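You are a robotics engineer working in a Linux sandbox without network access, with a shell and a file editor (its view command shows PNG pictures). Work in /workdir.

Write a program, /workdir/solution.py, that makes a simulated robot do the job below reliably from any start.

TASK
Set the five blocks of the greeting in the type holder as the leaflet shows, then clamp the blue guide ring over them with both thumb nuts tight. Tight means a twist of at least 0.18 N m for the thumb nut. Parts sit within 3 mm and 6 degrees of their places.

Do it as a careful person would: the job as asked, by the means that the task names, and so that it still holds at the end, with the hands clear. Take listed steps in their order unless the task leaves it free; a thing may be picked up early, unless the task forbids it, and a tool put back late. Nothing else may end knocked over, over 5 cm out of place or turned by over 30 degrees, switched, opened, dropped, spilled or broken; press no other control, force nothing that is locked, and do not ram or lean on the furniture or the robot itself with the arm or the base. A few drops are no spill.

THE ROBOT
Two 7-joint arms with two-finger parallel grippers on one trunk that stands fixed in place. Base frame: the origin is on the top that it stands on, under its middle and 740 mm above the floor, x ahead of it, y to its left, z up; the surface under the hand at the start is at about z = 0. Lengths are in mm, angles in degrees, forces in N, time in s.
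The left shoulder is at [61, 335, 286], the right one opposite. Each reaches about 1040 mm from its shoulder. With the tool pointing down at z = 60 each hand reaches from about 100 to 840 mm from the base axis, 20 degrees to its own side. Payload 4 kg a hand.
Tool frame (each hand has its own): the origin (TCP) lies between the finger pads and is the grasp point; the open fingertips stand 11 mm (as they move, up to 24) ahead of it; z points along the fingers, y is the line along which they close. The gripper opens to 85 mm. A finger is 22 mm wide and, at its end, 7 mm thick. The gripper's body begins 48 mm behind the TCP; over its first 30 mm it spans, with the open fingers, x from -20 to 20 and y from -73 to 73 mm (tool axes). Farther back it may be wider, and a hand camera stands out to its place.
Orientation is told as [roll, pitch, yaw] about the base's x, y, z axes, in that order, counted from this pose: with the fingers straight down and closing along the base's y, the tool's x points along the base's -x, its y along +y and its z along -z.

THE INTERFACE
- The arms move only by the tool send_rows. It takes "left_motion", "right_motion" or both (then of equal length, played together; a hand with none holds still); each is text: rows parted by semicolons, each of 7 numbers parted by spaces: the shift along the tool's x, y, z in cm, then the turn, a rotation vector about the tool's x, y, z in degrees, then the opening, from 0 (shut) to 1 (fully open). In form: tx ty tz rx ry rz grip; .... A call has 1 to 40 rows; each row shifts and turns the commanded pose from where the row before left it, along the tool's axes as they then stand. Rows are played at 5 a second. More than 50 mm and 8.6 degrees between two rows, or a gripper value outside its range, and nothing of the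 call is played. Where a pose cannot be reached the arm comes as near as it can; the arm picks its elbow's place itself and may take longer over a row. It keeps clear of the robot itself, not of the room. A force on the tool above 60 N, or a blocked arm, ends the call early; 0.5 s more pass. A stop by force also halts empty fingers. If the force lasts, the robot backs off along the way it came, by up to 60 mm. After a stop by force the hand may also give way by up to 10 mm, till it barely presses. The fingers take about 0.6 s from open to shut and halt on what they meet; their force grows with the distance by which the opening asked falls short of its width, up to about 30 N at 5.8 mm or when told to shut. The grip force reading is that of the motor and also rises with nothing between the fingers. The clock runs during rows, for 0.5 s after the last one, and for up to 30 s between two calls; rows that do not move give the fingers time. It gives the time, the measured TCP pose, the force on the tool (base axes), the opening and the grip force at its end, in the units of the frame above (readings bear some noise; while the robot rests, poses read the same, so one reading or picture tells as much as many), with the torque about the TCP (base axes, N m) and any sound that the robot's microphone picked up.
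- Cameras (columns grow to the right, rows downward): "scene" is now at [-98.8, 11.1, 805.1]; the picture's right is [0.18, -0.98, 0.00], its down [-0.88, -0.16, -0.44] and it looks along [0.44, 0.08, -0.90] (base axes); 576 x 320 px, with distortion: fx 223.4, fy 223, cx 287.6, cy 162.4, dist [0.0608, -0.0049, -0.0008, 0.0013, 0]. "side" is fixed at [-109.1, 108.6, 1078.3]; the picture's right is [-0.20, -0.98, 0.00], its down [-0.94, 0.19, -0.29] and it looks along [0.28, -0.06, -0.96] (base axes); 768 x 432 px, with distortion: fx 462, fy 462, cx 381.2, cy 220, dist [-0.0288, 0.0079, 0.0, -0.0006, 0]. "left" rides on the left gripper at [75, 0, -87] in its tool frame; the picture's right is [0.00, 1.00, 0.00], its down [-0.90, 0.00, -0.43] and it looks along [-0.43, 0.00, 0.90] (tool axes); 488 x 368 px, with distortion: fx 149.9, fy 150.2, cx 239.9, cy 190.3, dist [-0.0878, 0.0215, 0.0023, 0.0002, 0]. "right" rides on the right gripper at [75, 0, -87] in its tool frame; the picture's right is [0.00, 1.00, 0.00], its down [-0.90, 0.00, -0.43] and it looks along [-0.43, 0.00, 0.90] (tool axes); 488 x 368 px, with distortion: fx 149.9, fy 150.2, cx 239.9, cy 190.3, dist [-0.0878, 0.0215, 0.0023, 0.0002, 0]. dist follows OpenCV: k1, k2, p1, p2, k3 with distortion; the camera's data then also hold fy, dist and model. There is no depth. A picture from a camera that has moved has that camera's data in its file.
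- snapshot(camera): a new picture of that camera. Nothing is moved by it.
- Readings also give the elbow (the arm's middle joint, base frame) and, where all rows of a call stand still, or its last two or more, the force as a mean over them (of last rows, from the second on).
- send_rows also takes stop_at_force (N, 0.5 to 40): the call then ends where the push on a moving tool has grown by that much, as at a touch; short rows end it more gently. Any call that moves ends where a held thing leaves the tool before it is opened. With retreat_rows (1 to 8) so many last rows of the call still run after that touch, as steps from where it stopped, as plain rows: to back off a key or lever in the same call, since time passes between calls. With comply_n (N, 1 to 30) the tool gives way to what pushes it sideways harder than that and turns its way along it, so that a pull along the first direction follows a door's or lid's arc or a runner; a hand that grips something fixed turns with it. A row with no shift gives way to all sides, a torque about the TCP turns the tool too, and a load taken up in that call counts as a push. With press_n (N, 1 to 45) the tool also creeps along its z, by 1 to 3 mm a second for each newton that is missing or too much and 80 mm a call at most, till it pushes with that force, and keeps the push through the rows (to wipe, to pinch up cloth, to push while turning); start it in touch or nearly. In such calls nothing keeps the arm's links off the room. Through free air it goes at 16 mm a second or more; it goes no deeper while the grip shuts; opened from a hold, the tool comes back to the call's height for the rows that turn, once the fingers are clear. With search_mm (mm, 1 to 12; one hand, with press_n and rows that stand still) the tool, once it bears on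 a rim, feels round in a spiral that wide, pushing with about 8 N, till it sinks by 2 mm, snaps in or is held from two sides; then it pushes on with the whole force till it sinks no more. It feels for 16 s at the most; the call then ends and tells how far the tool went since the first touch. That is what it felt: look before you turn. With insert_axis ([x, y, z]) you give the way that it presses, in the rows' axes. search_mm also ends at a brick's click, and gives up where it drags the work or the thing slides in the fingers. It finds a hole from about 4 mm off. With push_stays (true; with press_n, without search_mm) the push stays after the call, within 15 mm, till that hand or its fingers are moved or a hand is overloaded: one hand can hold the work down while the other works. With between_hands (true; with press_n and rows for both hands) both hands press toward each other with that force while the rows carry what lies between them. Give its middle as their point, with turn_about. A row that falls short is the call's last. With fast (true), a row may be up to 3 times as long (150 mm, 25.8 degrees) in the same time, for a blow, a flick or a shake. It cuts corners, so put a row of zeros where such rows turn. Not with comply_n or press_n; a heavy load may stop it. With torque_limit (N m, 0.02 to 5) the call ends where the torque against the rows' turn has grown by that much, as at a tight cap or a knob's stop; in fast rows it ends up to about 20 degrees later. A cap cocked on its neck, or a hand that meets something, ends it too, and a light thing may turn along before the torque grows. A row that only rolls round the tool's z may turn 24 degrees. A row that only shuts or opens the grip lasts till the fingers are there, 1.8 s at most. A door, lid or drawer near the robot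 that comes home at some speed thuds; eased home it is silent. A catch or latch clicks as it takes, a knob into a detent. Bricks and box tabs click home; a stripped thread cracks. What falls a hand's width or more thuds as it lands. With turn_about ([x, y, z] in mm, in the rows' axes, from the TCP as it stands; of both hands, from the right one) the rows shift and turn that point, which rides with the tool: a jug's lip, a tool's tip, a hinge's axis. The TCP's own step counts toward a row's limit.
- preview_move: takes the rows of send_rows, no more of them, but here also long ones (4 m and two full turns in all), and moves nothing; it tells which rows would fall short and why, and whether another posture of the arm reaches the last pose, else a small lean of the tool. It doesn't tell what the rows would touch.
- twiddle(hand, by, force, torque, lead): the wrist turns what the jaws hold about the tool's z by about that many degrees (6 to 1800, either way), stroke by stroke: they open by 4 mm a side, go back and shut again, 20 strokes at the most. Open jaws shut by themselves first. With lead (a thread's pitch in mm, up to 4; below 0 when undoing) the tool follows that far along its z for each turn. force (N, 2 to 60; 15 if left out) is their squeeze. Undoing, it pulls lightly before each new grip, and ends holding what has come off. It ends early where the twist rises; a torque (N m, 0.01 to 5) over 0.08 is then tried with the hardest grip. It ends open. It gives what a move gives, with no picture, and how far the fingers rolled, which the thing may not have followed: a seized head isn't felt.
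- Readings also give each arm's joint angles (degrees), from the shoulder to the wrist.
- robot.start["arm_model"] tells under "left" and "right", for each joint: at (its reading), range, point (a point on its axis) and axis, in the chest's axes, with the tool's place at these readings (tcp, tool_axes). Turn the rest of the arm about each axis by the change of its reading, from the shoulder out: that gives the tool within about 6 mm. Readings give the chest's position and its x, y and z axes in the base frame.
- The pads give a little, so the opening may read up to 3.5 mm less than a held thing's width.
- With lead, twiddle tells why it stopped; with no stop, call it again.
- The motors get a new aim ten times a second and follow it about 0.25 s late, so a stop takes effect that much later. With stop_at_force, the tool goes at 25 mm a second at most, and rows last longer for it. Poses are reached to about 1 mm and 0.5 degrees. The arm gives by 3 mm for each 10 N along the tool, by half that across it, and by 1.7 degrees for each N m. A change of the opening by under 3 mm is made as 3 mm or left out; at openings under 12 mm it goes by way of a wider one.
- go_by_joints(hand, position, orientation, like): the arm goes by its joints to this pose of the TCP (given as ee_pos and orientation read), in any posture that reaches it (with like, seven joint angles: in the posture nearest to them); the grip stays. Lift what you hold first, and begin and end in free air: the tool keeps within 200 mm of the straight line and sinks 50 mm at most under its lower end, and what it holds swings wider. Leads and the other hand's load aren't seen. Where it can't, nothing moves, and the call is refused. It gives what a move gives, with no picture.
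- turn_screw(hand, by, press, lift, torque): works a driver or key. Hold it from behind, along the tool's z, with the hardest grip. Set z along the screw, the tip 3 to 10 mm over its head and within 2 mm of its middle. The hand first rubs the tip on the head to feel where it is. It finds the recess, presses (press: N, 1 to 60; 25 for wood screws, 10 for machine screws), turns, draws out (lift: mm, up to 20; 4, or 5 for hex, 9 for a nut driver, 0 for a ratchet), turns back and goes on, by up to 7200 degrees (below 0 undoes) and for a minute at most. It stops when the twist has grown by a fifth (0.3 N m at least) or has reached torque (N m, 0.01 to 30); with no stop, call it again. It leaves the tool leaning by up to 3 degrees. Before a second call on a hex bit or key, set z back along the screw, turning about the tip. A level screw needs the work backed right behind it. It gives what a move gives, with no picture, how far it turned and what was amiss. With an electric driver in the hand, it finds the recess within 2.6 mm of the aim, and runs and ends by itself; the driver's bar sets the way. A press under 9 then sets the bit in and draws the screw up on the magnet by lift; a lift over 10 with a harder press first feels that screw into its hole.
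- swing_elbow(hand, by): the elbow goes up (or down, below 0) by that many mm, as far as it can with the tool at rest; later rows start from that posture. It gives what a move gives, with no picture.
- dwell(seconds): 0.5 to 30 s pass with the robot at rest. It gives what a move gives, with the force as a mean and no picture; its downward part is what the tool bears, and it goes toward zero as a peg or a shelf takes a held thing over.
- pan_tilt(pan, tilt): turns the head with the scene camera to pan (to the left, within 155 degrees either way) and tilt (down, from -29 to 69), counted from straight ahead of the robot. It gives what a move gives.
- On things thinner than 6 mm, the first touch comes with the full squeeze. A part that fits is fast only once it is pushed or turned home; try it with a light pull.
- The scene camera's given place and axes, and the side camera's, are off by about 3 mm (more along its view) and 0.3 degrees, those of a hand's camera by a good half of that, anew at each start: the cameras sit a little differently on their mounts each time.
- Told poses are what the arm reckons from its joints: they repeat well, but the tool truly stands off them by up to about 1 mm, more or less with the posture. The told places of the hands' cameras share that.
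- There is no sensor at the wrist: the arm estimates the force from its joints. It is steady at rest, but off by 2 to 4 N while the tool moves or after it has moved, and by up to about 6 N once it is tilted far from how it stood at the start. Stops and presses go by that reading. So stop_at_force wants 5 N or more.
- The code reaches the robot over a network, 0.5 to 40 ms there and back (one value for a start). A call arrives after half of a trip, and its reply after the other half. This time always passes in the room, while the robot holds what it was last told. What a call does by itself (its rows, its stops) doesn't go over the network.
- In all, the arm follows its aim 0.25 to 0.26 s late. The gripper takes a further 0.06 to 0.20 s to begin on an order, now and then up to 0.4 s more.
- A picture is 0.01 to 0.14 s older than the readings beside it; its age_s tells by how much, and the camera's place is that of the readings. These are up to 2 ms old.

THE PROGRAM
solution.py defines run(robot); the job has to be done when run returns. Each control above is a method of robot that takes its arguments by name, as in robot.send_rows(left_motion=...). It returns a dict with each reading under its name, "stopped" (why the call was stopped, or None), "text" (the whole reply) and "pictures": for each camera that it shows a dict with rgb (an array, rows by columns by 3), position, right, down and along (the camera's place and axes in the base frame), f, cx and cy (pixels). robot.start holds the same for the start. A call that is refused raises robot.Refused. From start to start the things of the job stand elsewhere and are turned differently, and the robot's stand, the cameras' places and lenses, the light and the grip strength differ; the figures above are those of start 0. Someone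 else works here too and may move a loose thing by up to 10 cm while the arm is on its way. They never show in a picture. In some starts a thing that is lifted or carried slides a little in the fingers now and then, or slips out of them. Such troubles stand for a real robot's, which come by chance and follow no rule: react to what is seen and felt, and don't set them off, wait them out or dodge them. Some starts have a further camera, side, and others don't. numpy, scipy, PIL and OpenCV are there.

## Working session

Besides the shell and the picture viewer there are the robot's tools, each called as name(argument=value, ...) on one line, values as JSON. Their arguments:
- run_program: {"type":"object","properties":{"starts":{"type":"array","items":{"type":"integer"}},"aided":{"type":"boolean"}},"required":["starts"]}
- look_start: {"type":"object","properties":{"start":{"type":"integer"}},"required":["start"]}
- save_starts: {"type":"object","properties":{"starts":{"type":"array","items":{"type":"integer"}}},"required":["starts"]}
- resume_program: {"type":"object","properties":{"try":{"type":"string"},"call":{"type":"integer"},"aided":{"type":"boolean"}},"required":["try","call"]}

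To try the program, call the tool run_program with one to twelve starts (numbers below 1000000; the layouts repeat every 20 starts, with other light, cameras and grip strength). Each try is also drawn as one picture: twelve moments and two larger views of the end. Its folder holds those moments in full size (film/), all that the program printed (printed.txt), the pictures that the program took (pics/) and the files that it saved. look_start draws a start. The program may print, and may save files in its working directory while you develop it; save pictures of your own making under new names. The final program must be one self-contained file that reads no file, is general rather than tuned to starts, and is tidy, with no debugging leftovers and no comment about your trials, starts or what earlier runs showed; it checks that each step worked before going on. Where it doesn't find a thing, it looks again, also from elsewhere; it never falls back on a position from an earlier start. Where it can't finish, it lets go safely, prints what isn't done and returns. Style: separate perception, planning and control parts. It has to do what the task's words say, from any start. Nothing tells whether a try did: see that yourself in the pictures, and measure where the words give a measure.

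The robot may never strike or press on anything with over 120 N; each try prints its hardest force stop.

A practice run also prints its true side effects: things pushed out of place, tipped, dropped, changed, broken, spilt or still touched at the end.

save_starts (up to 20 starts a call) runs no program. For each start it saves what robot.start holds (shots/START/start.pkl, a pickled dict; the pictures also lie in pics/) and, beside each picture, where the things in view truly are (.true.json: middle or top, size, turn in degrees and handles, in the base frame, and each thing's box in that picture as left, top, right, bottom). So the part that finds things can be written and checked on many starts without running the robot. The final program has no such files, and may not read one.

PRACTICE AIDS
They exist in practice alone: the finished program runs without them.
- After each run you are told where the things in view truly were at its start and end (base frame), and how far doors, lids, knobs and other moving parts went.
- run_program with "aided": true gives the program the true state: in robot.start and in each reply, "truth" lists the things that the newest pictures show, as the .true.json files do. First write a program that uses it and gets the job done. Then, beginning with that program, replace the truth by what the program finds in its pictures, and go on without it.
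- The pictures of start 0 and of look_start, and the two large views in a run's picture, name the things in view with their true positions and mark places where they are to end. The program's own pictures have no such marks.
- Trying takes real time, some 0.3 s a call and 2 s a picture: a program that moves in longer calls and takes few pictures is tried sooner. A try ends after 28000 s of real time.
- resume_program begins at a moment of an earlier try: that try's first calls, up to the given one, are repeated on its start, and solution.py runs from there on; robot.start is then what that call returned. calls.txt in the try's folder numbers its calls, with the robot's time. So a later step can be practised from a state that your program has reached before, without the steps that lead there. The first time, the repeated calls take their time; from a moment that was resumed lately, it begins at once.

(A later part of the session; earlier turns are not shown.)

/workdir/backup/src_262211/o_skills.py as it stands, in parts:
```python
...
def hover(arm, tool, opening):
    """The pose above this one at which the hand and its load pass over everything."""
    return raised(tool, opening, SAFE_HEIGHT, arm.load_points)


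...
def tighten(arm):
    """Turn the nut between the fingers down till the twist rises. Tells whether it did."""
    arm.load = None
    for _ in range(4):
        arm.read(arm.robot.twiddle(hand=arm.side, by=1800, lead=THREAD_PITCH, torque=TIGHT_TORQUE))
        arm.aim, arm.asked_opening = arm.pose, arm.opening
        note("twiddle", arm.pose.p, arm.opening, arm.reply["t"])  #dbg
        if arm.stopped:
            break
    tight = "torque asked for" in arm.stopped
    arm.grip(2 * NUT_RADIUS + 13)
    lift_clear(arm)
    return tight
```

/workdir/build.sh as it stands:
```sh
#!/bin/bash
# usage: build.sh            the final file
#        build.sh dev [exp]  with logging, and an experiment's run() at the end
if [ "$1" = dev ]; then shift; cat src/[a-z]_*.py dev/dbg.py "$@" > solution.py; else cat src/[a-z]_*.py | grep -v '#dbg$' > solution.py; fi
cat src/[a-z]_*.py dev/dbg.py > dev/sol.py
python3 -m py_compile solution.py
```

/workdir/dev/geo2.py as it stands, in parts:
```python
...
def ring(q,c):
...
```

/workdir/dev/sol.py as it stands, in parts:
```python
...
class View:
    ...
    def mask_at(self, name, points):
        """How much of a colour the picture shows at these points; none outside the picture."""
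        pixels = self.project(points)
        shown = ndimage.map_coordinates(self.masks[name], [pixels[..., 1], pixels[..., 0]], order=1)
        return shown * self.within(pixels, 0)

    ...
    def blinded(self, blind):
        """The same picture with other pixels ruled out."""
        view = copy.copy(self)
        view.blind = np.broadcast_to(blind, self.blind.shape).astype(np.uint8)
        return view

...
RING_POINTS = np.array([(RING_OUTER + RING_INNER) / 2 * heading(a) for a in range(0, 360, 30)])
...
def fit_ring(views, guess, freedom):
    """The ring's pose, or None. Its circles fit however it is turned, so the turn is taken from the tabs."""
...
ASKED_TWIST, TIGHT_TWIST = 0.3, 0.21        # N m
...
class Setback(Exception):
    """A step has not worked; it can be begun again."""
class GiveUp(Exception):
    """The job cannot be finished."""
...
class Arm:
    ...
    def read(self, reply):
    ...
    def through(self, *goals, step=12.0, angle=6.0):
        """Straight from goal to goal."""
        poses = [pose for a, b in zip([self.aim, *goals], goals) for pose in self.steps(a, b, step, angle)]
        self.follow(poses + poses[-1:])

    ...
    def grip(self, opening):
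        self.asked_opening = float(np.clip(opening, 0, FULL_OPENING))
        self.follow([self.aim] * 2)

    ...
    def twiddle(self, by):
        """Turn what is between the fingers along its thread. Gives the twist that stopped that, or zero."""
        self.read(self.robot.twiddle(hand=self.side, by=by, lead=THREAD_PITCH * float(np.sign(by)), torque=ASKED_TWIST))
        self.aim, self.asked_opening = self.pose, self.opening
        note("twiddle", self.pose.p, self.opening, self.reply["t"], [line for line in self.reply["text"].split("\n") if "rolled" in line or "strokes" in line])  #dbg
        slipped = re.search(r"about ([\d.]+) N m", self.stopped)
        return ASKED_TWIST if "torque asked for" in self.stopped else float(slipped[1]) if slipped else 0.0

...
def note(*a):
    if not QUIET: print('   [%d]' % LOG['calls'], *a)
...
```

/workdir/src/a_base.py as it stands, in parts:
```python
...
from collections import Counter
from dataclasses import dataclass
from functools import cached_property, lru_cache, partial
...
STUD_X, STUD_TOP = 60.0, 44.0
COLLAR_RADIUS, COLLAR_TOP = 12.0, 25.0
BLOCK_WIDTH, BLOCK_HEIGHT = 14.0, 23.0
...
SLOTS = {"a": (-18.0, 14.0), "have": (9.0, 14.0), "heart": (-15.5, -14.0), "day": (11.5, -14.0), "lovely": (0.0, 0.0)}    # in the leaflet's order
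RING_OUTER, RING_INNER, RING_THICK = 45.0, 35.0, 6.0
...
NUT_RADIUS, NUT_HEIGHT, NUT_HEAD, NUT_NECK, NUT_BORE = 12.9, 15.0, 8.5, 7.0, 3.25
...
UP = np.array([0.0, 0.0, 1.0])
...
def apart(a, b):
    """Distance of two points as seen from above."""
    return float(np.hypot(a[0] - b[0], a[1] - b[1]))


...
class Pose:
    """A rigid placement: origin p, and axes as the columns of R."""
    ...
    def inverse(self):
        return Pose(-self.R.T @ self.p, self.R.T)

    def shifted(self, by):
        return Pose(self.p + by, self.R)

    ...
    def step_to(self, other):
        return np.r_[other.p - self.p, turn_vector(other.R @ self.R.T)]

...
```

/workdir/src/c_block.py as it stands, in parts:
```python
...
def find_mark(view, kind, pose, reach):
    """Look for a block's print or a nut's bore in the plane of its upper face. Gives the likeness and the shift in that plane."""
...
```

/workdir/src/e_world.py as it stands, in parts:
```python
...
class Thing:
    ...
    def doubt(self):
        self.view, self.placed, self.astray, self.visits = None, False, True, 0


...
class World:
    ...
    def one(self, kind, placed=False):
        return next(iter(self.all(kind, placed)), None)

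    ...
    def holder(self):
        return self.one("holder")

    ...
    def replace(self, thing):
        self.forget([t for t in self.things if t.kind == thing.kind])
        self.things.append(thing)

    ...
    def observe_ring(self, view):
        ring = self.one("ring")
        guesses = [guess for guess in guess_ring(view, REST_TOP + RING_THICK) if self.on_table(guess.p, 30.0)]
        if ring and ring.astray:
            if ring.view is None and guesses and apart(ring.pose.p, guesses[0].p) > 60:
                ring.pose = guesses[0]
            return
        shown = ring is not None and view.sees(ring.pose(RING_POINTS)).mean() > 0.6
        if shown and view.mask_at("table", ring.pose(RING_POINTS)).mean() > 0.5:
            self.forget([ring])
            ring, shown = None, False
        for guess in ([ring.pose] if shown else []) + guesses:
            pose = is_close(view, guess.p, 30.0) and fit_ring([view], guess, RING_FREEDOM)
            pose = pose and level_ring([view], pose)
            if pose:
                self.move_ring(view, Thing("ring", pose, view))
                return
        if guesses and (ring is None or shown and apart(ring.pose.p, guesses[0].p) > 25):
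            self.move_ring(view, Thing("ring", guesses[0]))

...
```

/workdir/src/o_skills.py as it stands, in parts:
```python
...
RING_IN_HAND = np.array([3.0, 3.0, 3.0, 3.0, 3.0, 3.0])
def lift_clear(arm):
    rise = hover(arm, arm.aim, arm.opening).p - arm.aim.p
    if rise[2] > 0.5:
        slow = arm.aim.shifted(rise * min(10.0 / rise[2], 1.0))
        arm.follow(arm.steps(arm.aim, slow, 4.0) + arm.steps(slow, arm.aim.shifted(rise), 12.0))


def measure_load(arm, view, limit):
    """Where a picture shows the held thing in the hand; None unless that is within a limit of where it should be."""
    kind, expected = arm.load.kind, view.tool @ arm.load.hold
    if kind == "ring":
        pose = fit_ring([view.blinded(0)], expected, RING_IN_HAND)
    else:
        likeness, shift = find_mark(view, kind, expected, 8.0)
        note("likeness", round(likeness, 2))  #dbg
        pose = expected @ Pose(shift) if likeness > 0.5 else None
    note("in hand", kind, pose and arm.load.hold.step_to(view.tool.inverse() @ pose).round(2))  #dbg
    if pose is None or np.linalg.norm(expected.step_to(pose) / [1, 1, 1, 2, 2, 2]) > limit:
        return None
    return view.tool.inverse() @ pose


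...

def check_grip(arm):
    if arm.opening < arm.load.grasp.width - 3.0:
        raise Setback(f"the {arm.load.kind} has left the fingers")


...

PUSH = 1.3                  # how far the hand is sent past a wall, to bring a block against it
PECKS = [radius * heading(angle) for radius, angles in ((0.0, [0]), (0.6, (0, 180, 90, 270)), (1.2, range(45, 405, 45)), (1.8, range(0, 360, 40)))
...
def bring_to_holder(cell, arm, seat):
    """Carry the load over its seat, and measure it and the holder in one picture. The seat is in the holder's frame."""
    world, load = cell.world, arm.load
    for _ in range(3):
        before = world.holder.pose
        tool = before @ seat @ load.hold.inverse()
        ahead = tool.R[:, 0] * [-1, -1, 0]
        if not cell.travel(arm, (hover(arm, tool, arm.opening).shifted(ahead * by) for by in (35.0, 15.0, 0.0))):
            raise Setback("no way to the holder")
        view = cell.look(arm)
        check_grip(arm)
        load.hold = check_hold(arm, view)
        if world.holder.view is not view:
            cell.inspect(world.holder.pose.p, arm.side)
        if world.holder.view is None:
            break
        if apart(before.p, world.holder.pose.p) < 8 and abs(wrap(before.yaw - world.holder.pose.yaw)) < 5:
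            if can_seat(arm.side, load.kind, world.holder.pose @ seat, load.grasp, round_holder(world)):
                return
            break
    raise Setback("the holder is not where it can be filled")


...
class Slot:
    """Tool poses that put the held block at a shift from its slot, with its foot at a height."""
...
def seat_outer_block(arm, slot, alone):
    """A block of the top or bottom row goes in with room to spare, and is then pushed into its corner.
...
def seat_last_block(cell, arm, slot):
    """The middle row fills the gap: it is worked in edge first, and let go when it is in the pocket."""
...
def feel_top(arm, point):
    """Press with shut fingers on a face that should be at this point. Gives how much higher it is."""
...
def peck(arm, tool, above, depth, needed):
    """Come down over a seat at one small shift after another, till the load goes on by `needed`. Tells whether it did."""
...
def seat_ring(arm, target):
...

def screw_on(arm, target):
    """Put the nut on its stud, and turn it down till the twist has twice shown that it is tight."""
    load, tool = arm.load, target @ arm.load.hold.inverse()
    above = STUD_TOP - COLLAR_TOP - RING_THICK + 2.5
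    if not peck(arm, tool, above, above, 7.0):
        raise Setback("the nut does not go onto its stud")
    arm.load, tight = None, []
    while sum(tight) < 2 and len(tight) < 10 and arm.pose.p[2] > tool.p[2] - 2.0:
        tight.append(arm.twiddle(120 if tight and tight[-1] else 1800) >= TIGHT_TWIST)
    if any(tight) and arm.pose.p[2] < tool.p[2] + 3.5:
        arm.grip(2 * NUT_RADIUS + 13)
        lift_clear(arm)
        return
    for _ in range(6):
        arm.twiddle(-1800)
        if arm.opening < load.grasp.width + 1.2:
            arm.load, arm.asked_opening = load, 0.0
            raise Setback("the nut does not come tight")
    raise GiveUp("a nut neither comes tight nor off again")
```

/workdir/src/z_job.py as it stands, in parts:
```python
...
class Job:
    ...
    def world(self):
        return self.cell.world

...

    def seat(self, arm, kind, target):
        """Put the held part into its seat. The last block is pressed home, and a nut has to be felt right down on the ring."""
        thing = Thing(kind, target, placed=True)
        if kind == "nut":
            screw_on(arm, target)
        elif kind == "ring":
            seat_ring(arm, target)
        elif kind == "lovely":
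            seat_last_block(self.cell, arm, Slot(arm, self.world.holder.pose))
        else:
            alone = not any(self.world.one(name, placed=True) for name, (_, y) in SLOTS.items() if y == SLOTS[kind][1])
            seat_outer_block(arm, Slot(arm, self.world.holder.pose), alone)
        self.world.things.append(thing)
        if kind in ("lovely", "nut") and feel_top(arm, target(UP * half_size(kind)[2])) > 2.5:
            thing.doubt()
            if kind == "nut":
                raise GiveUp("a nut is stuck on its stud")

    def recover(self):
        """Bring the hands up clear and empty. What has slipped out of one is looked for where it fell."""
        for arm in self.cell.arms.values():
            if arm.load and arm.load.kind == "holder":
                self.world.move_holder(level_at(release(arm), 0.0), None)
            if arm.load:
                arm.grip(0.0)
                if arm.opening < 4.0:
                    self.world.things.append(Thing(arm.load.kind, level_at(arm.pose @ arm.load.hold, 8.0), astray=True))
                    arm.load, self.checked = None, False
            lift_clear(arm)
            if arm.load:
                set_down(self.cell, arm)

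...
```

```bash
cd /workdir && python3 - <<'EOF'
p='src/o_skills.py'; s=open(p).read()
old=s[s.index('def screw_on('):]
new='''def turn_tight(arm, lowest):
    """Turn the nut in the fingers down till the twist has twice shown that it is tight. Tells whether it has."""
    tight = []
    while sum(tight) < 2 and len(tight) < 10 and arm.pose.p[2] > lowest:
        tight.append(arm.twiddle(120 if tight and tight[-1] else 1800) >= TIGHT_TWIST)
    arm.grip(NUT_OPENING)
    lift_clear(arm)
    return any(tight)


def unscrew(arm, tool):
    """Take the nut that lies at this tool pose off its stud. Tells whether it is in the fingers."""
    arm.grip(NUT_OPENING)
    arm.through(hover(arm, tool, NUT_OPENING), tool, step=5.0)
    for _ in range(6):
        arm.twiddle(-1800)
        if arm.opening < 2 * NUT_RADIUS + 1.2:
            arm.asked_opening = 0.0
            return True
    return False


def screw_on(arm, target):
    """Put the nut on its stud and turn it tight. It has to be felt right down on the ring, or it comes off again."""
    load, tool = arm.load, target @ arm.load.hold.inverse()
    above = STUD_TOP - COLLAR_TOP - RING_THICK + 2.5
    if not peck(arm, tool, above, above, 7.0):
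        raise Setback("the nut does not go onto its stud")
    arm.load = None
    tight = turn_tight(arm, tool.p[2] - 2.5)
    excess = feel_top(arm, target(UP * NUT_HEIGHT / 2))
    if tight and abs(excess) < 2.5:
        return
    if not unscrew(arm, tool.shifted(UP * max(excess, 0.0))):
        raise GiveUp("a nut neither comes tight nor off again")
    arm.load = load
    raise Setback("the nut does not come tight")


'''
s=s.replace(old,new)
s=s.replace('''PUSH = 1.3 ''','''NUT_OPENING = 2 * NUT_RADIUS + 13
PUSH = 1.3 ''')
old=s[s.index('def measure_load('):s.index('def check_grip(')]
new='''def slide(a, b):
    """How far two holds differ; a degree counts as half a millimetre."""
    return np.linalg.norm((a.inverse() @ b).step_to(Pose()) / [1, 1, 1, 2, 2, 2])


def measure_load(arm, view, limit):
    """Where a picture shows the held thing in the hand; None unless that is within a limit of where it should be."""
    kind, expected = arm.load.kind, view.tool @ arm.load.hold
    if kind == "ring":
        pose = fit_ring([view.blinded(0)], expected, RING_IN_HAND)
    else:
        likeness, shift = find_mark(view, kind, expected, 8.0)
        note("likeness", round(likeness, 2))  #dbg
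        pose = expected @ Pose(shift) if likeness > 0.5 else None
    note("in hand", kind, pose and arm.load.hold.step_to(view.tool.inverse() @ pose).round(2))  #dbg
    return view.tool.inverse() @ pose if pose and slide(expected, pose) < limit else None


def check_hold(arm, view, ring_limit=2.2):
    """Gives the load's pose in the hand. A picture tells all of that for the ring, but little for a
    block or a nut: when they have slid, they have to be set down and taken anew."""
    hold = measure_load(arm, view, ring_limit if arm.load.kind == "ring" else 1.2)
    if hold is None:
        raise Setback(f"the {arm.load.kind} has slid in the fingers")
    return hold


'''
s=s.replace(old,new)
old=s[s.index('        load.hold = check_hold(arm, view)\n'):s.index('        if world.holder.view is not view:')]
new='''        hold, load.hold = load.hold, check_hold(arm, view, 15.0)
        if slide(hold, load.hold) > 2.2:
            load.grasp = replace(load.grasp, tool=load.hold.inverse())
            continue
'''
s=s.replace(old,new)
s=s.replace("    for _ in range(3):\n        before = world.holder.pose","    for _ in range(4):\n        before = world.holder.pose")
open(p,'w').write(s)
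p='src/a_base.py'; s=open(p).read()
s=s.replace('from dataclasses import dataclass','from dataclasses import dataclass, replace')
open(p,'w').write(s)
p='src/z_job.py'; s=open(p).read()
old=s[s.index('    def seat(self'):s.index('    def recover(')]
new='''    def seat(self, arm, kind, target):
        """Put the held part into its seat. The last block is pressed home."""
        thing = Thing(kind, target, placed=True)
        if kind == "nut":
            screw_on(arm, target)
        elif kind == "ring":
            seat_ring(arm, target)
        elif kind == "lovely":
            seat_last_block(self.cell, arm, Slot(arm, self.world.holder.pose))
        else:
            alone = not any(self.world.one(name, placed=True) for name, (_, y) in SLOTS.items() if y == SLOTS[kind][1])
            seat_outer_block(arm, Slot(arm, self.world.holder.pose), alone)
        self.world.things.append(thing)
        if kind == "lovely" and feel_top(arm, target(UP * BLOCK_HEIGHT / 2)) > 2.5:
            thing.doubt()

'''
s=s.replace(old,new)
open(p,'w').write(s)
p='src/e_world.py'; s=open(p).read()
s=s.replace('''        if guesses and (ring is None or shown and apart(ring.pose.p, guesses[0].p) > 25):''','''        if guesses and (ring is None or shown and view.mask_at("blue", ring.pose(RING_POINTS)).mean() < 0.5):''')
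open(p,'w').write(s)
EOF
grep -n "replace" src/*.py | head -20; ./build.sh dev; cat src/c_block.py | sed -n 1,300p | grep -n "def fit_ring" ; grep -n -A32 "^def fit_ring" src/*.py | cut -d- -f3- | cut -c1-170
```

```text
src/a_base.py:10:from dataclasses import dataclass, replace
src/e_world.py:139:    def replace(self, thing):
src/e_world.py:236:        self.replace(ring)
src/e_world.py:239:            self.replace(Thing("rest", under))
src/o_skills.py:125:            load.grasp = replace(load.grasp, tool=load.hold.inverse())
src/b_view.py:333:def fit_ring(views, guess, freedom):
    """The ring's pose, or None. Its circles fit however it is turned, so the turn is taken from the tabs."""
    def tabs_shown(pose):
        return np.concatenate([view.mask_at("blue", pose(TAB_POINTS))[view.sees(pose(TAB_POINTS))] for view in views])

    pose = fit_edges(views, ring_shape, guess, freedom, (10, 6, 3)).pose
    turned = [pose @ Pose.level((0, 0, 0), yaw) for yaw in sorted(range(-90, 90, 3), key=abs)]
    fit = fit_edges(views, ring_shape, max(turned, key=lambda p: np.sum(tabs_shown(p) - 0.5)), freedom)
    tabs = tabs_shown(fit.pose)
    note("ring fit", ps(fit.pose), round(fit.share, 2), fit.count, round(fit.spread), len(tabs), tabs.sum().round(1))  #dbg
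    return fit.pose if fit.is_sure and fit.share > 0.72 and len(tabs) > 7 and tabs.mean() > 0.8 else None
```

```bash
cd /workdir && python3 - <<'EOF'
p='src/o_skills.py'; s=open(p).read()
s=s.replace('np.linalg.norm((a.inverse() @ b).step_to(Pose()) / [1, 1, 1, 2, 2, 2])','np.linalg.norm(a.step_to(b) / [1, 1, 1, 2, 2, 2])')
open(p,'w').write(s)
EOF
./build.sh dev; cp -r src backup/src_$(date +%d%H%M)
```

```text
(no output)
```

run_program(starts=[8,16,10,11], aided=true)

```text
start 8: the program ran to its end; ended at 968 s after 416 calls; force stops 0; side effects: none; picture: runs/018_start8/film.png
truly, at the start (base frame, mm): type holder middle [347.0, 284.0, 22.0], turned -42.0 degrees; have type block middle [447.0, 126.0, 12.0], turned 4.0 degrees; shortest type block middle [249.0, 420.0, 12.0], turned -64.0 degrees; day type block middle [393.0, 48.0, 12.0], turned -24.0 degrees; heart type block middle [505.0, 336.0, 12.0], turned 58.0 degrees; lovely type block middle [381.0, 149.0, 12.0], turned -131.0 degrees; guide ring middle [235.0, -26.0, 15.0], turned -141.0 degrees; thumb nut middle [46.0, 110.0, 8.0], turned -145.0 degrees; thumb nut middle [283.0, 115.0, 8.0], turned 59.0 degrees; leaflet middle [547.0, -45.0, 133.0], turned -135.0 degrees; ring rest middle [235.0, -26.0, 6.0], turned -141.0 degrees
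truly, at the end (base frame, mm): type holder middle [347.0, 284.0, 22.0], turned -42.0 degrees; have type block middle [331.0, 279.0, 18.0], turned 139.0 degrees; shortest type block middle [352.0, 261.0, 18.0], turned 139.0 degrees; day type block middle [348.0, 302.0, 18.0], turned 138.0 degrees; heart type block middle [368.0, 284.0, 18.0], turned 138.0 degrees; lovely type block middle [347.0, 284.0, 18.0], turned 138.0 degrees; guide ring middle [348.0, 284.0, 28.0], turned -42.0 degrees; thumb nut middle [302.0, 324.0, 38.0], turned 147.0 degrees; thumb nut middle [392.0, 244.0, 38.0], turned 40.0 degrees
] likeness 0.96
   [365] in hand nut [ 0.12 -0.19 -0.    0.    0.   -0.  ]
   [369] view [375. 212.  83.]
   [369] holder fit [347.4  284.28  -0.16] yaw 137.77 tilt 0.01 0.84 65 42
   [369] likeness 0.96
   [369] in hand nut [-0.22  0.01 -0.   -0.    0.    0.  ]
   [372] settle [ 0.04 -0.02 -0.18  0.18 -0.09 -0.03]
   [373] view [391. 244.  76.]
   [373] likeness 0.96
   [373] in hand nut [ 0.22 -0.01 -0.   -0.   -0.   -0.  ]
   [375] peck [0. 0.] [ 0.4  0.1  5.8 -0.2  0.1  0. ]
   [376] twiddle [392.4 243.6  64. ] 38.9 594.6 ['fingers rolled: 900.0', 'strokes: 6']
   [377] twiddle [392.1 243.   61.4] 38.9 665.4 ['fingers rolled: 890.0', 'strokes: 6']
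   [378] STOP the twist at the wrist rose to the torque asked for
   [378] twiddle [392.5 243.4  60.7] 39.7 714.6 ['fingers rolled: 383.0', 'strokes: 5']
   [379] STOP the twist at the wrist rose to the torque asked for
   [379] twiddle [392.6 243.6  60.5] 38.9 725.8 ['fingers rolled: 1.0', 'strokes: 2']
   [384] pressed -0.0
== checkpoint 385 ['nut'] real 1180
== checkpoint 385 ['nut'] real 1180
   [385] move nut right True False 0 from [ 45.4  108.37   7.48] yaw -0.00 tilt 0.00 to [302.98 324.6   38.35] yaw -42.23 tilt 0.01 tool [ 45.4  108.37  27.94] yaw 105.00 tilt 180.00 25.8
   [389] view [ 46. 107.  77.]
   [389] track nut [ 0.1  1.9 -0. ] 0.068
   [392] grip nut 25.5 [ 1.1 -0.8 -0.2  0.1 -0.1 -0. ]
   [393] likeness 0.97
   [393] in hand nut [-0.24  0.14 -0.    0.    0.    0.  ]
   [397] view [285. 294.  81.]
   [397] holder fit [347.   283.98  -0.2 ] yaw 137.89 tilt 0.01 0.94 77 36
   [397] likeness 0.96
   [397] in hand nut [ 0.46 -0.19 -0.   -0.   -0.    0.  ]
   [401] settle [0.36 0.47 0.23 0.32 0.18 0.19]
   [402] view [301. 323.  74.]
   [402] likeness 0.96
   [402] in hand nut [ 0.25 -0.14  0.    0.   -0.    0.  ]
   [404] peck [0. 0.] [ 0.2 -0.1  6.2 -0.2 -0.1 -0.2]
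   [405] twiddle [303.  323.6  62.2] 38.3 821.5 ['fingers rolled: 880.0', 'strokes: 6']
   [406] twiddle [302.8 323.7  60.6] 38.3 893.2 ['fingers rolled: 900.0', 'strokes: 6']
   [407] STOP the twist at the wrist rose to the torque asked for
   [407] twiddle [302.8 323.6  59.8] 38.3 943.0 ['fingers rolled: 398.0', 'strokes: 5']
   [408] STOP the twist at the wrist rose to the torque asked for
   [408] twiddle [302.7 323.5  59.6] 38.9 954.5 ['fingers rolled: 1.0', 'strokes: 2']
   [413] pressed -0.1
== checkpoint 414 [] real 1633
== checkpoint 414 [] real 1633
Done: the greeting is set, and the ring is clamped with both nuts tight.

start 16: the program ran to its end; ended at 979 s after 666 calls; force stops 2, the hardest at 75 N; side effects: none; picture: runs/018_start16/film.png
truly, at the start (base frame, mm): type holder middle [243.0, 444.0, 22.0], turned 173.0 degrees; have type block middle [418.0, 203.0, 12.0], turned 178.0 degrees; shortest type block middle [534.0, 337.0, 12.0], turned 24.0 degrees; day type block middle [486.0, 308.0, 12.0], turned -116.0 degrees; heart type block middle [374.0, 380.0, 12.0], turned 85.0 degrees; lovely type block middle [445.0, 336.0, 12.0], turned 31.0 degrees; guide ring middle [208.0, 165.0, 15.0], turned -108.0 degrees; thumb nut middle [459.0, 238.0, 8.0], turned -129.0 degrees; thumb nut middle [338.0, 340.0, 8.0], turned 135.0 degrees; leaflet middle [486.0, 51.0, 133.0], turned -133.0 degrees; ring rest middle [208.0, 165.0, 6.0], turned -108.0 degrees
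truly, at the end (base frame, mm): type holder middle [281.0, 485.0, 22.0], turned 154.0 degrees; have type block middle [267.0, 476.0, 18.0], turned 154.0 degrees; shortest type block middle [291.0, 464.0, 18.0], turned 154.0 degrees; day type block middle [426.0, 437.0, 12.0], turned -57.0 degrees; heart type block middle [301.0, 491.0, 18.0], turned 154.0 degrees; lovely type block middle [445.0, 336.0, 12.0], turned 31.0 degrees; guide ring middle [208.0, 165.0, 15.0], turned -108.0 degrees; thumb nut middle [459.0, 238.0, 8.0], turned -129.0 degrees; thumb nut middle [338.0, 340.0, 8.0], turned 135.0 degrees
 [601] sits day [(0.1, [4.2, 2.4])]
   [601] stray day 102 flat -0.220 [425.59 436.97  26.  ] yaw -56.74 tilt 0.00 free -0.215 [425.74 436.91  26.38] yaw 122.84 tilt 2.37
   [601] stray purity -0.62
   [601] hint unknown [415. 446.  12.] 3 1.24 False
   [604] view [381. 436.  66.]
   [604] track lovely [ 0.3 -0.1  0. ] 0.112
   [604] track nut [ 2.4  0.6 -0. ] 0.228
   [604] identify [425. 436.  12.] 575 [('nut', 0.268)]
   [607] view [408. 454.  65.]
   [607] holder fit [281.05 485.39   0.31] yaw 154.03 tilt 0.01 0.85 88 17
   [607] track nut [0.4 1.2 0. ] 0.315
   [607] identify [427. 437.  12.] 663 []
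   [610] view [423. 450.  65.]
   [610] track lovely [-0.2 -0.   0. ] 0.106
   [610] track nut [0.4 0.2 0. ] 0.134
   [610] identify [415. 447.  12.] 118 [('nut', 0.226)]
   [613] view [414. 437.  66.]
   [613] holder fit [280.73 484.46   0.74] yaw 154.10 tilt 0.06 0.98 49 13
   [613] track lovely [ 0.2 -0.3 -0.1] 0.07
   [613] track nut [ 0.2 -0.3 -0. ] 0.067
   [613] track nut [-1.2 -1.6 -0. ] 0.169
   [613] identify [427. 438.  12.] 741 []
   [613] stray day 103 flat -0.247 [426.43 437.4   26.  ] yaw -53.49 tilt 0.00 free -0.251 [425.66 438.61  26.13] yaw 128.73 tilt 0.34
   [613] stray purity -0.63
   [616] view [629. 515.  66.]
   [619] view [506. 378.  65.]
   [619] track lovely [-0.3 -0.5  0. ] 0.081
   [622] view [390. 237.  66.]
   [622] ring fit [223.21 188.18  21.96] yaw 87.49 tilt 10.33 0.07 6 23 16 0.0
   [625] elbow [189. 185. 660.] [231.1 221.1 655.1]
   [626] view [276.  88.  64.]
   [626] ring fit [207.48 164.46  18.69] yaw -107.80 tilt 0.18 0.96 130 24 30 26.0
   [629] view [151. -67.  64.]
   [629] no way to [ -8.59  65.77 164.55] yaw 122.93 tilt 165.00
   [636] view [-15.  65.  70.]
   [639] view [133. 150.  65.]
   [639] ring fit [206.39 167.66  20.13] yaw -108.11 tilt 0.27 0.98 121 25 29 29.0
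   [644] view [270. 356.  76.]
   [644] track nut [-0.6  0.4 -0. ] 0.064
   [647] view [371. 493.  65.]
   [647] holder fit [280.68 485.25   0.46] yaw 154.16 tilt 0.01 0.97 107 30
   [647] track nut [0.7 0.4 0. ] 0.066
   [647] identify [427. 438.  12.] 605 [('heart', 0.189), ('nut', 0.305)]
   [650] view [497. 629.  65.]
   [653] view [364. 738.  66.]
   [656] view [233. 599.  65.]
   [656] holder fit [281.17 486.02   0.52] yaw 154.10 tilt 0.02 0.96 85 16
   [659] view [118. 479.  76.]
   [659] holder fit [279.9  485.85   0.03] yaw 153.88 tilt 0.02 0.95 78 13
   [664] view [ -6. 269.  86.]
Not done: day, lovely, ring, nut, nut (not found: day).

start 10: the program ran to its end; ended at 1062 s after 328 calls; force stops 0; side effects: none; picture: runs/018_start10/film.png
truly, at the start (base frame, mm): type holder middle [427.0, 444.0, 22.0], turned -159.0 degrees; have type block middle [497.0, 190.0, 12.0], turned 129.0 degrees; shortest type block middle [508.0, 345.0, 12.0], turned -19.0 degrees; day type block middle [589.0, 413.0, 12.0], turned -42.0 degrees; heart type block middle [568.0, 314.0, 12.0], turned 128.0 degrees; lovely type block middle [422.0, 232.0, 12.0], turned 167.0 degrees; guide ring middle [193.0, -7.0, 15.0], turned -146.0 degrees; thumb nut middle [344.0, 63.0, 8.0], turned -170.0 degrees; thumb nut middle [270.0, 271.0, 8.0], turned 15.0 degrees; leaflet middle [612.0, 19.0, 133.0], turned -134.0 degrees; ring rest middle [193.0, -7.0, 6.0], turned -146.0 degrees
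truly, at the end (base frame, mm): type holder middle [426.0, 442.0, 22.0], turned -159.0 degrees; have type block middle [430.0, 459.0, 18.0], turned 21.0 degrees; shortest type block middle [404.0, 450.0, 18.0], turned 21.0 degrees; day type block middle [442.0, 433.0, 18.0], turned 21.0 degrees; heart type block middle [417.0, 424.0, 18.0], turned 21.0 degrees; lovely type block middle [427.0, 443.0, 18.0], turned 21.0 degrees; guide ring middle [426.0, 442.0, 28.0], turned 21.0 degrees; thumb nut middle [483.0, 463.0, 38.0], turned -127.0 degrees; thumb nut middle [370.0, 421.0, 38.0], turned 9.0 degrees
4] yaw 17.98 tilt 0.00 0.32 18 32
   [272] set down nut 0.1
== checkpoint 274 ['nut'] real 1069
   [274] hint holder [427. 443.  -0.] 0 0.0 False
   [278] view [393. 431.  65.]
   [278] holder fit [427.67 442.55  -0.05] yaw 19.95 tilt 0.01 0.95 76 42
   [278] hint nut [360. 320.   8.] 0 0.0 False
   [281] view [324. 320.  65.]
   [281] holder fit [429.14 441.04  -0.25] yaw 17.55 tilt 0.01 0.39 22 32
   [281] track nut [-0.4 -0.7 -0. ] 0.082
   [281] hint holder [428. 443.  -0.] 0 0.0 False
   [284] view [393. 431.  65.]
   [284] holder fit [427.61 442.54  -0.09] yaw 19.87 tilt 0.02 0.92 73 42
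   [284] move nut left True False 0 from [359.28 319.21   7.5 ] yaw 0.00 tilt 0.00 to [371.17 422.14  38.39] yaw 19.87 tilt 0.02 tool [359.28 319.21  27.95] yaw 0.00 tilt 180.00 25.8
   [288] view [359. 317.  76.]
   [288] holder fit [427.85 442.7   -0.72] yaw 19.76 tilt 0.01 0.48 38 37
   [288] track nut [0.5 0.2 0. ] 0.049
   [291] grip nut 25.2 [-0.4  0.1 -0.6  0.1  0.1 -0.1]
   [292] likeness 0.98
   [292] in hand nut [ 0.1 -1.2 -0.   0.  -0.   0. ]
   [296] view [338. 408.  80.]
   [296] holder fit [427.89 442.68   0.05] yaw 19.85 tilt 0.01 0.97 63 44
   [296] likeness 0.98
   [296] in hand nut [-0.1 -0.1 -0.   0.   0.  -0. ]
   [298] settle [ 0.09  0.05  0.26  0.22 -0.02  0.05]
   [299] view [371. 419.  73.]
   [299] likeness 0.97
   [299] in hand nut [ 0.1  0.2 -0.  -0.   0.   0. ]
   [301] peck [0. 0.] [-0.8 -0.5 12.7 -0.2  0.  -0.1]
   [304] peck [0.6 0. ] [ 0.3 -0.1 12.8 -0.2  0.  -0.1]
   [307] peck [-0.6  0. ] [-0.6 -0.3 12.9 -0.2  0.  -0.1]
   [310] peck [0.  0.6] [-0.2 -0.1 12.8 -0.2  0.  -0.1]
   [313] peck [-0.  -0.6] [-0.3  1.2  5.9 -0.1  0.1 -0.1]
   [314] twiddle [371.6 422.   62.4] 38.4 758.8 ['fingers rolled: 950.0', 'strokes: 6']
   [315] twiddle [371.4 422.5  60.1] 38.4 830.0 ['fingers rolled: 900.0', 'strokes: 6']
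   [316] twiddle [371.3 422.4  61.8] 38.8 906.7 ['fingers rolled: 608.0', 'strokes: 7']
   [317] twiddle [371.1 421.6  64.4] 38.4 966.9 ['fingers rolled: 359.0', 'strokes: 8']
   [318] STOP the twist at the wrist rose to the torque asked for
   [318] twiddle [370.8 421.2  67. ] 38.8 1025.5 ['fingers rolled: 299.0', 'strokes: 8']
   [319] STOP the twist at the wrist rose to the torque asked for
   [319] twiddle [371.7 421.2  70. ] 38.8 1047.0 ['fingers rolled: 53.0', 'strokes: 2']
   [325] pressed -0.3
== checkpoint 326 [] real 1839
== checkpoint 326 [] real 1839
Done: the greeting is set, and the ring is clamped with both nuts tight.

start 11: the program ran to its end; ended at 1056 s after 518 calls; force stops 0; side effects: none; picture: runs/018_start11/film.png
truly, at the start (base frame, mm): type holder middle [433.0, 255.0, 22.0], turned 75.0 degrees; have type block middle [380.0, 497.0, 12.0], turned -74.0 degrees; shortest type block middle [426.0, 440.0, 12.0], turned -16.0 degrees; day type block middle [573.0, 347.0, 12.0], turned -169.0 degrees; heart type block middle [395.0, 393.0, 12.0], turned 168.0 degrees; lovely type block middle [309.0, 534.0, 12.0], turned -3.0 degrees; guide ring middle [275.0, 107.0, 15.0], turned -174.0 degrees; thumb nut middle [206.0, 300.0, 8.0], turned -136.0 degrees; thumb nut middle [179.0, 178.0, 8.0], turned 112.0 degrees; ring rest middle [275.0, 107.0, 6.0], turned -174.0 degrees; leaflet middle [667.0, 180.0, 133.0], turned -140.0 degrees
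truly, at the end (base frame, mm): type holder middle [432.0, 255.0, 22.0], turned 75.0 degrees; have type block middle [421.0, 267.0, 18.0], turned 75.0 degrees; shortest type block middle [413.0, 241.0, 18.0], turned 75.0 degrees; day type block middle [449.0, 262.0, 18.0], turned 75.0 degrees; heart type block middle [442.0, 236.0, 18.0], turned 75.0 degrees; lovely type block middle [432.0, 255.0, 18.0], turned 76.0 degrees; guide ring middle [432.0, 254.0, 28.0], turned -105.0 degrees; thumb nut middle [417.0, 197.0, 38.0], turned -174.0 degrees; thumb nut middle [448.0, 313.0, 38.0], turned 119.0 degrees; ring rest middle [275.0, 107.0, 6.0], turned -174.0 degrees; leaflet middle [667.0, 180.0, 133.0], turned -140.0 degrees
 tilt 168.00 25.8
   [465] view [183. 177.  78.]
   [465] track nut [-2.8 -1.3  0. ] 0.056
   [468] grip nut 25.5 [-0.   0.7  0.3  0.  -0.1 -0. ]
   [472] view [321. 218.  83.]
   [472] holder fit [432.07 255.15  -0.42] yaw 74.55 tilt 0.00 0.73 68 43
   [474] set down nut -0.3
== checkpoint 476 ['nut'] real 1356
   [476] hint nut [321. 220.   8.] 0 0.0 False
   [480] view [295. 247.  65.]
   [480] holder fit [432.99 255.22  -1.01] yaw 74.55 tilt 0.02 0.84 61 40
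   [480] track nut [-0.6 -0.2 -0. ] 0.193
   [480] identify [320. 220.  12.] 620 [('nut', 0.192)]
   [480] hint nut [321. 220.   8.] 1 0.0 False
   [483] view [306. 189.  65.]
   [483] holder fit [432.61 254.49  -0.31] yaw 74.50 tilt 0.01 1.0 64 28
   [483] track nut [-0.7  0.5  0. ] 0.066
   [483] move nut left True False 0 from [320.09 220.87   7.49] yaw -0.12 tilt 0.00 to [448.65 312.3   38.2 ] yaw 29.50 tilt 0.01 tool [320.09 220.87  27.95] yaw -30.12 tilt 180.00 25.8
   [487] view [319. 222.  77.]
   [487] holder fit [432.19 254.74  -0.12] yaw 74.59 tilt 0.01 1.0 70 44
   [487] track nut [-0.3 -0.   0. ] 0.079
   [491] grip nut 25.5 [ 0.2  0.6  0.2 -0.2  0.   0.1]
   [492] likeness 0.97
   [492] in hand nut [ 2.21  0.22 -0.    0.   -0.    0.  ]
   [496] view [409. 314.  82.]
   [496] holder fit [431.78 255.07   0.05] yaw 74.62 tilt 0.00 0.67 56 33
   [496] likeness 0.98
   [496] in hand nut [-0.05 -0.09 -0.    0.   -0.    0.  ]
   [500] settle [ 0.05 -0.43  0.05  0.1  -0.2   0.12]
   [501] view [444. 314.  75.]
   [501] likeness 0.98
   [501] in hand nut [-0.09  0.05 -0.   -0.    0.    0.  ]
   [503] peck [0. 0.] [-0.   0.4 12.9 -0.1  0.2 -0.1]
   [506] peck [0.6 0. ] [ 1.3 -0.3  6.   0.1 -0.1  0.2]
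   [507] twiddle [448.3 313.   61.2] 38.4 922.0 ['fingers rolled: 940.0', 'strokes: 6']
   [508] twiddle [447.4 313.4  57.2] 38.0 993.9 ['fingers rolled: 900.0', 'strokes: 6']
   [509] STOP the twist at the wrist rose to the torque asked for
   [509] twiddle [447.8 312.9  56. ] 38.4 1032.9 ['fingers rolled: 322.0', 'strokes: 4']
   [515] pressed -0.3
== checkpoint 516 [] real 1849
== checkpoint 516 [] real 1849
   [516] no way to [ 93.13 -48.66 520.  ] yaw -85.00 tilt 165.00
   [516] no way to [ 93.13 -48.66 520.  ] yaw -54.13 tilt 165.00
   [516] no way to [ 93.13 -48.66 520.  ] yaw -24.15 tilt 165.00
   [516] no way to [ 93.13 -48.66 520.  ] yaw 5.00 tilt 165.00
   [516] no way to [ 93.13 -48.66 520.  ] yaw 34.15 tilt 165.00
Done: the greeting is set, and the ring is clamped with both nuts tight.
```

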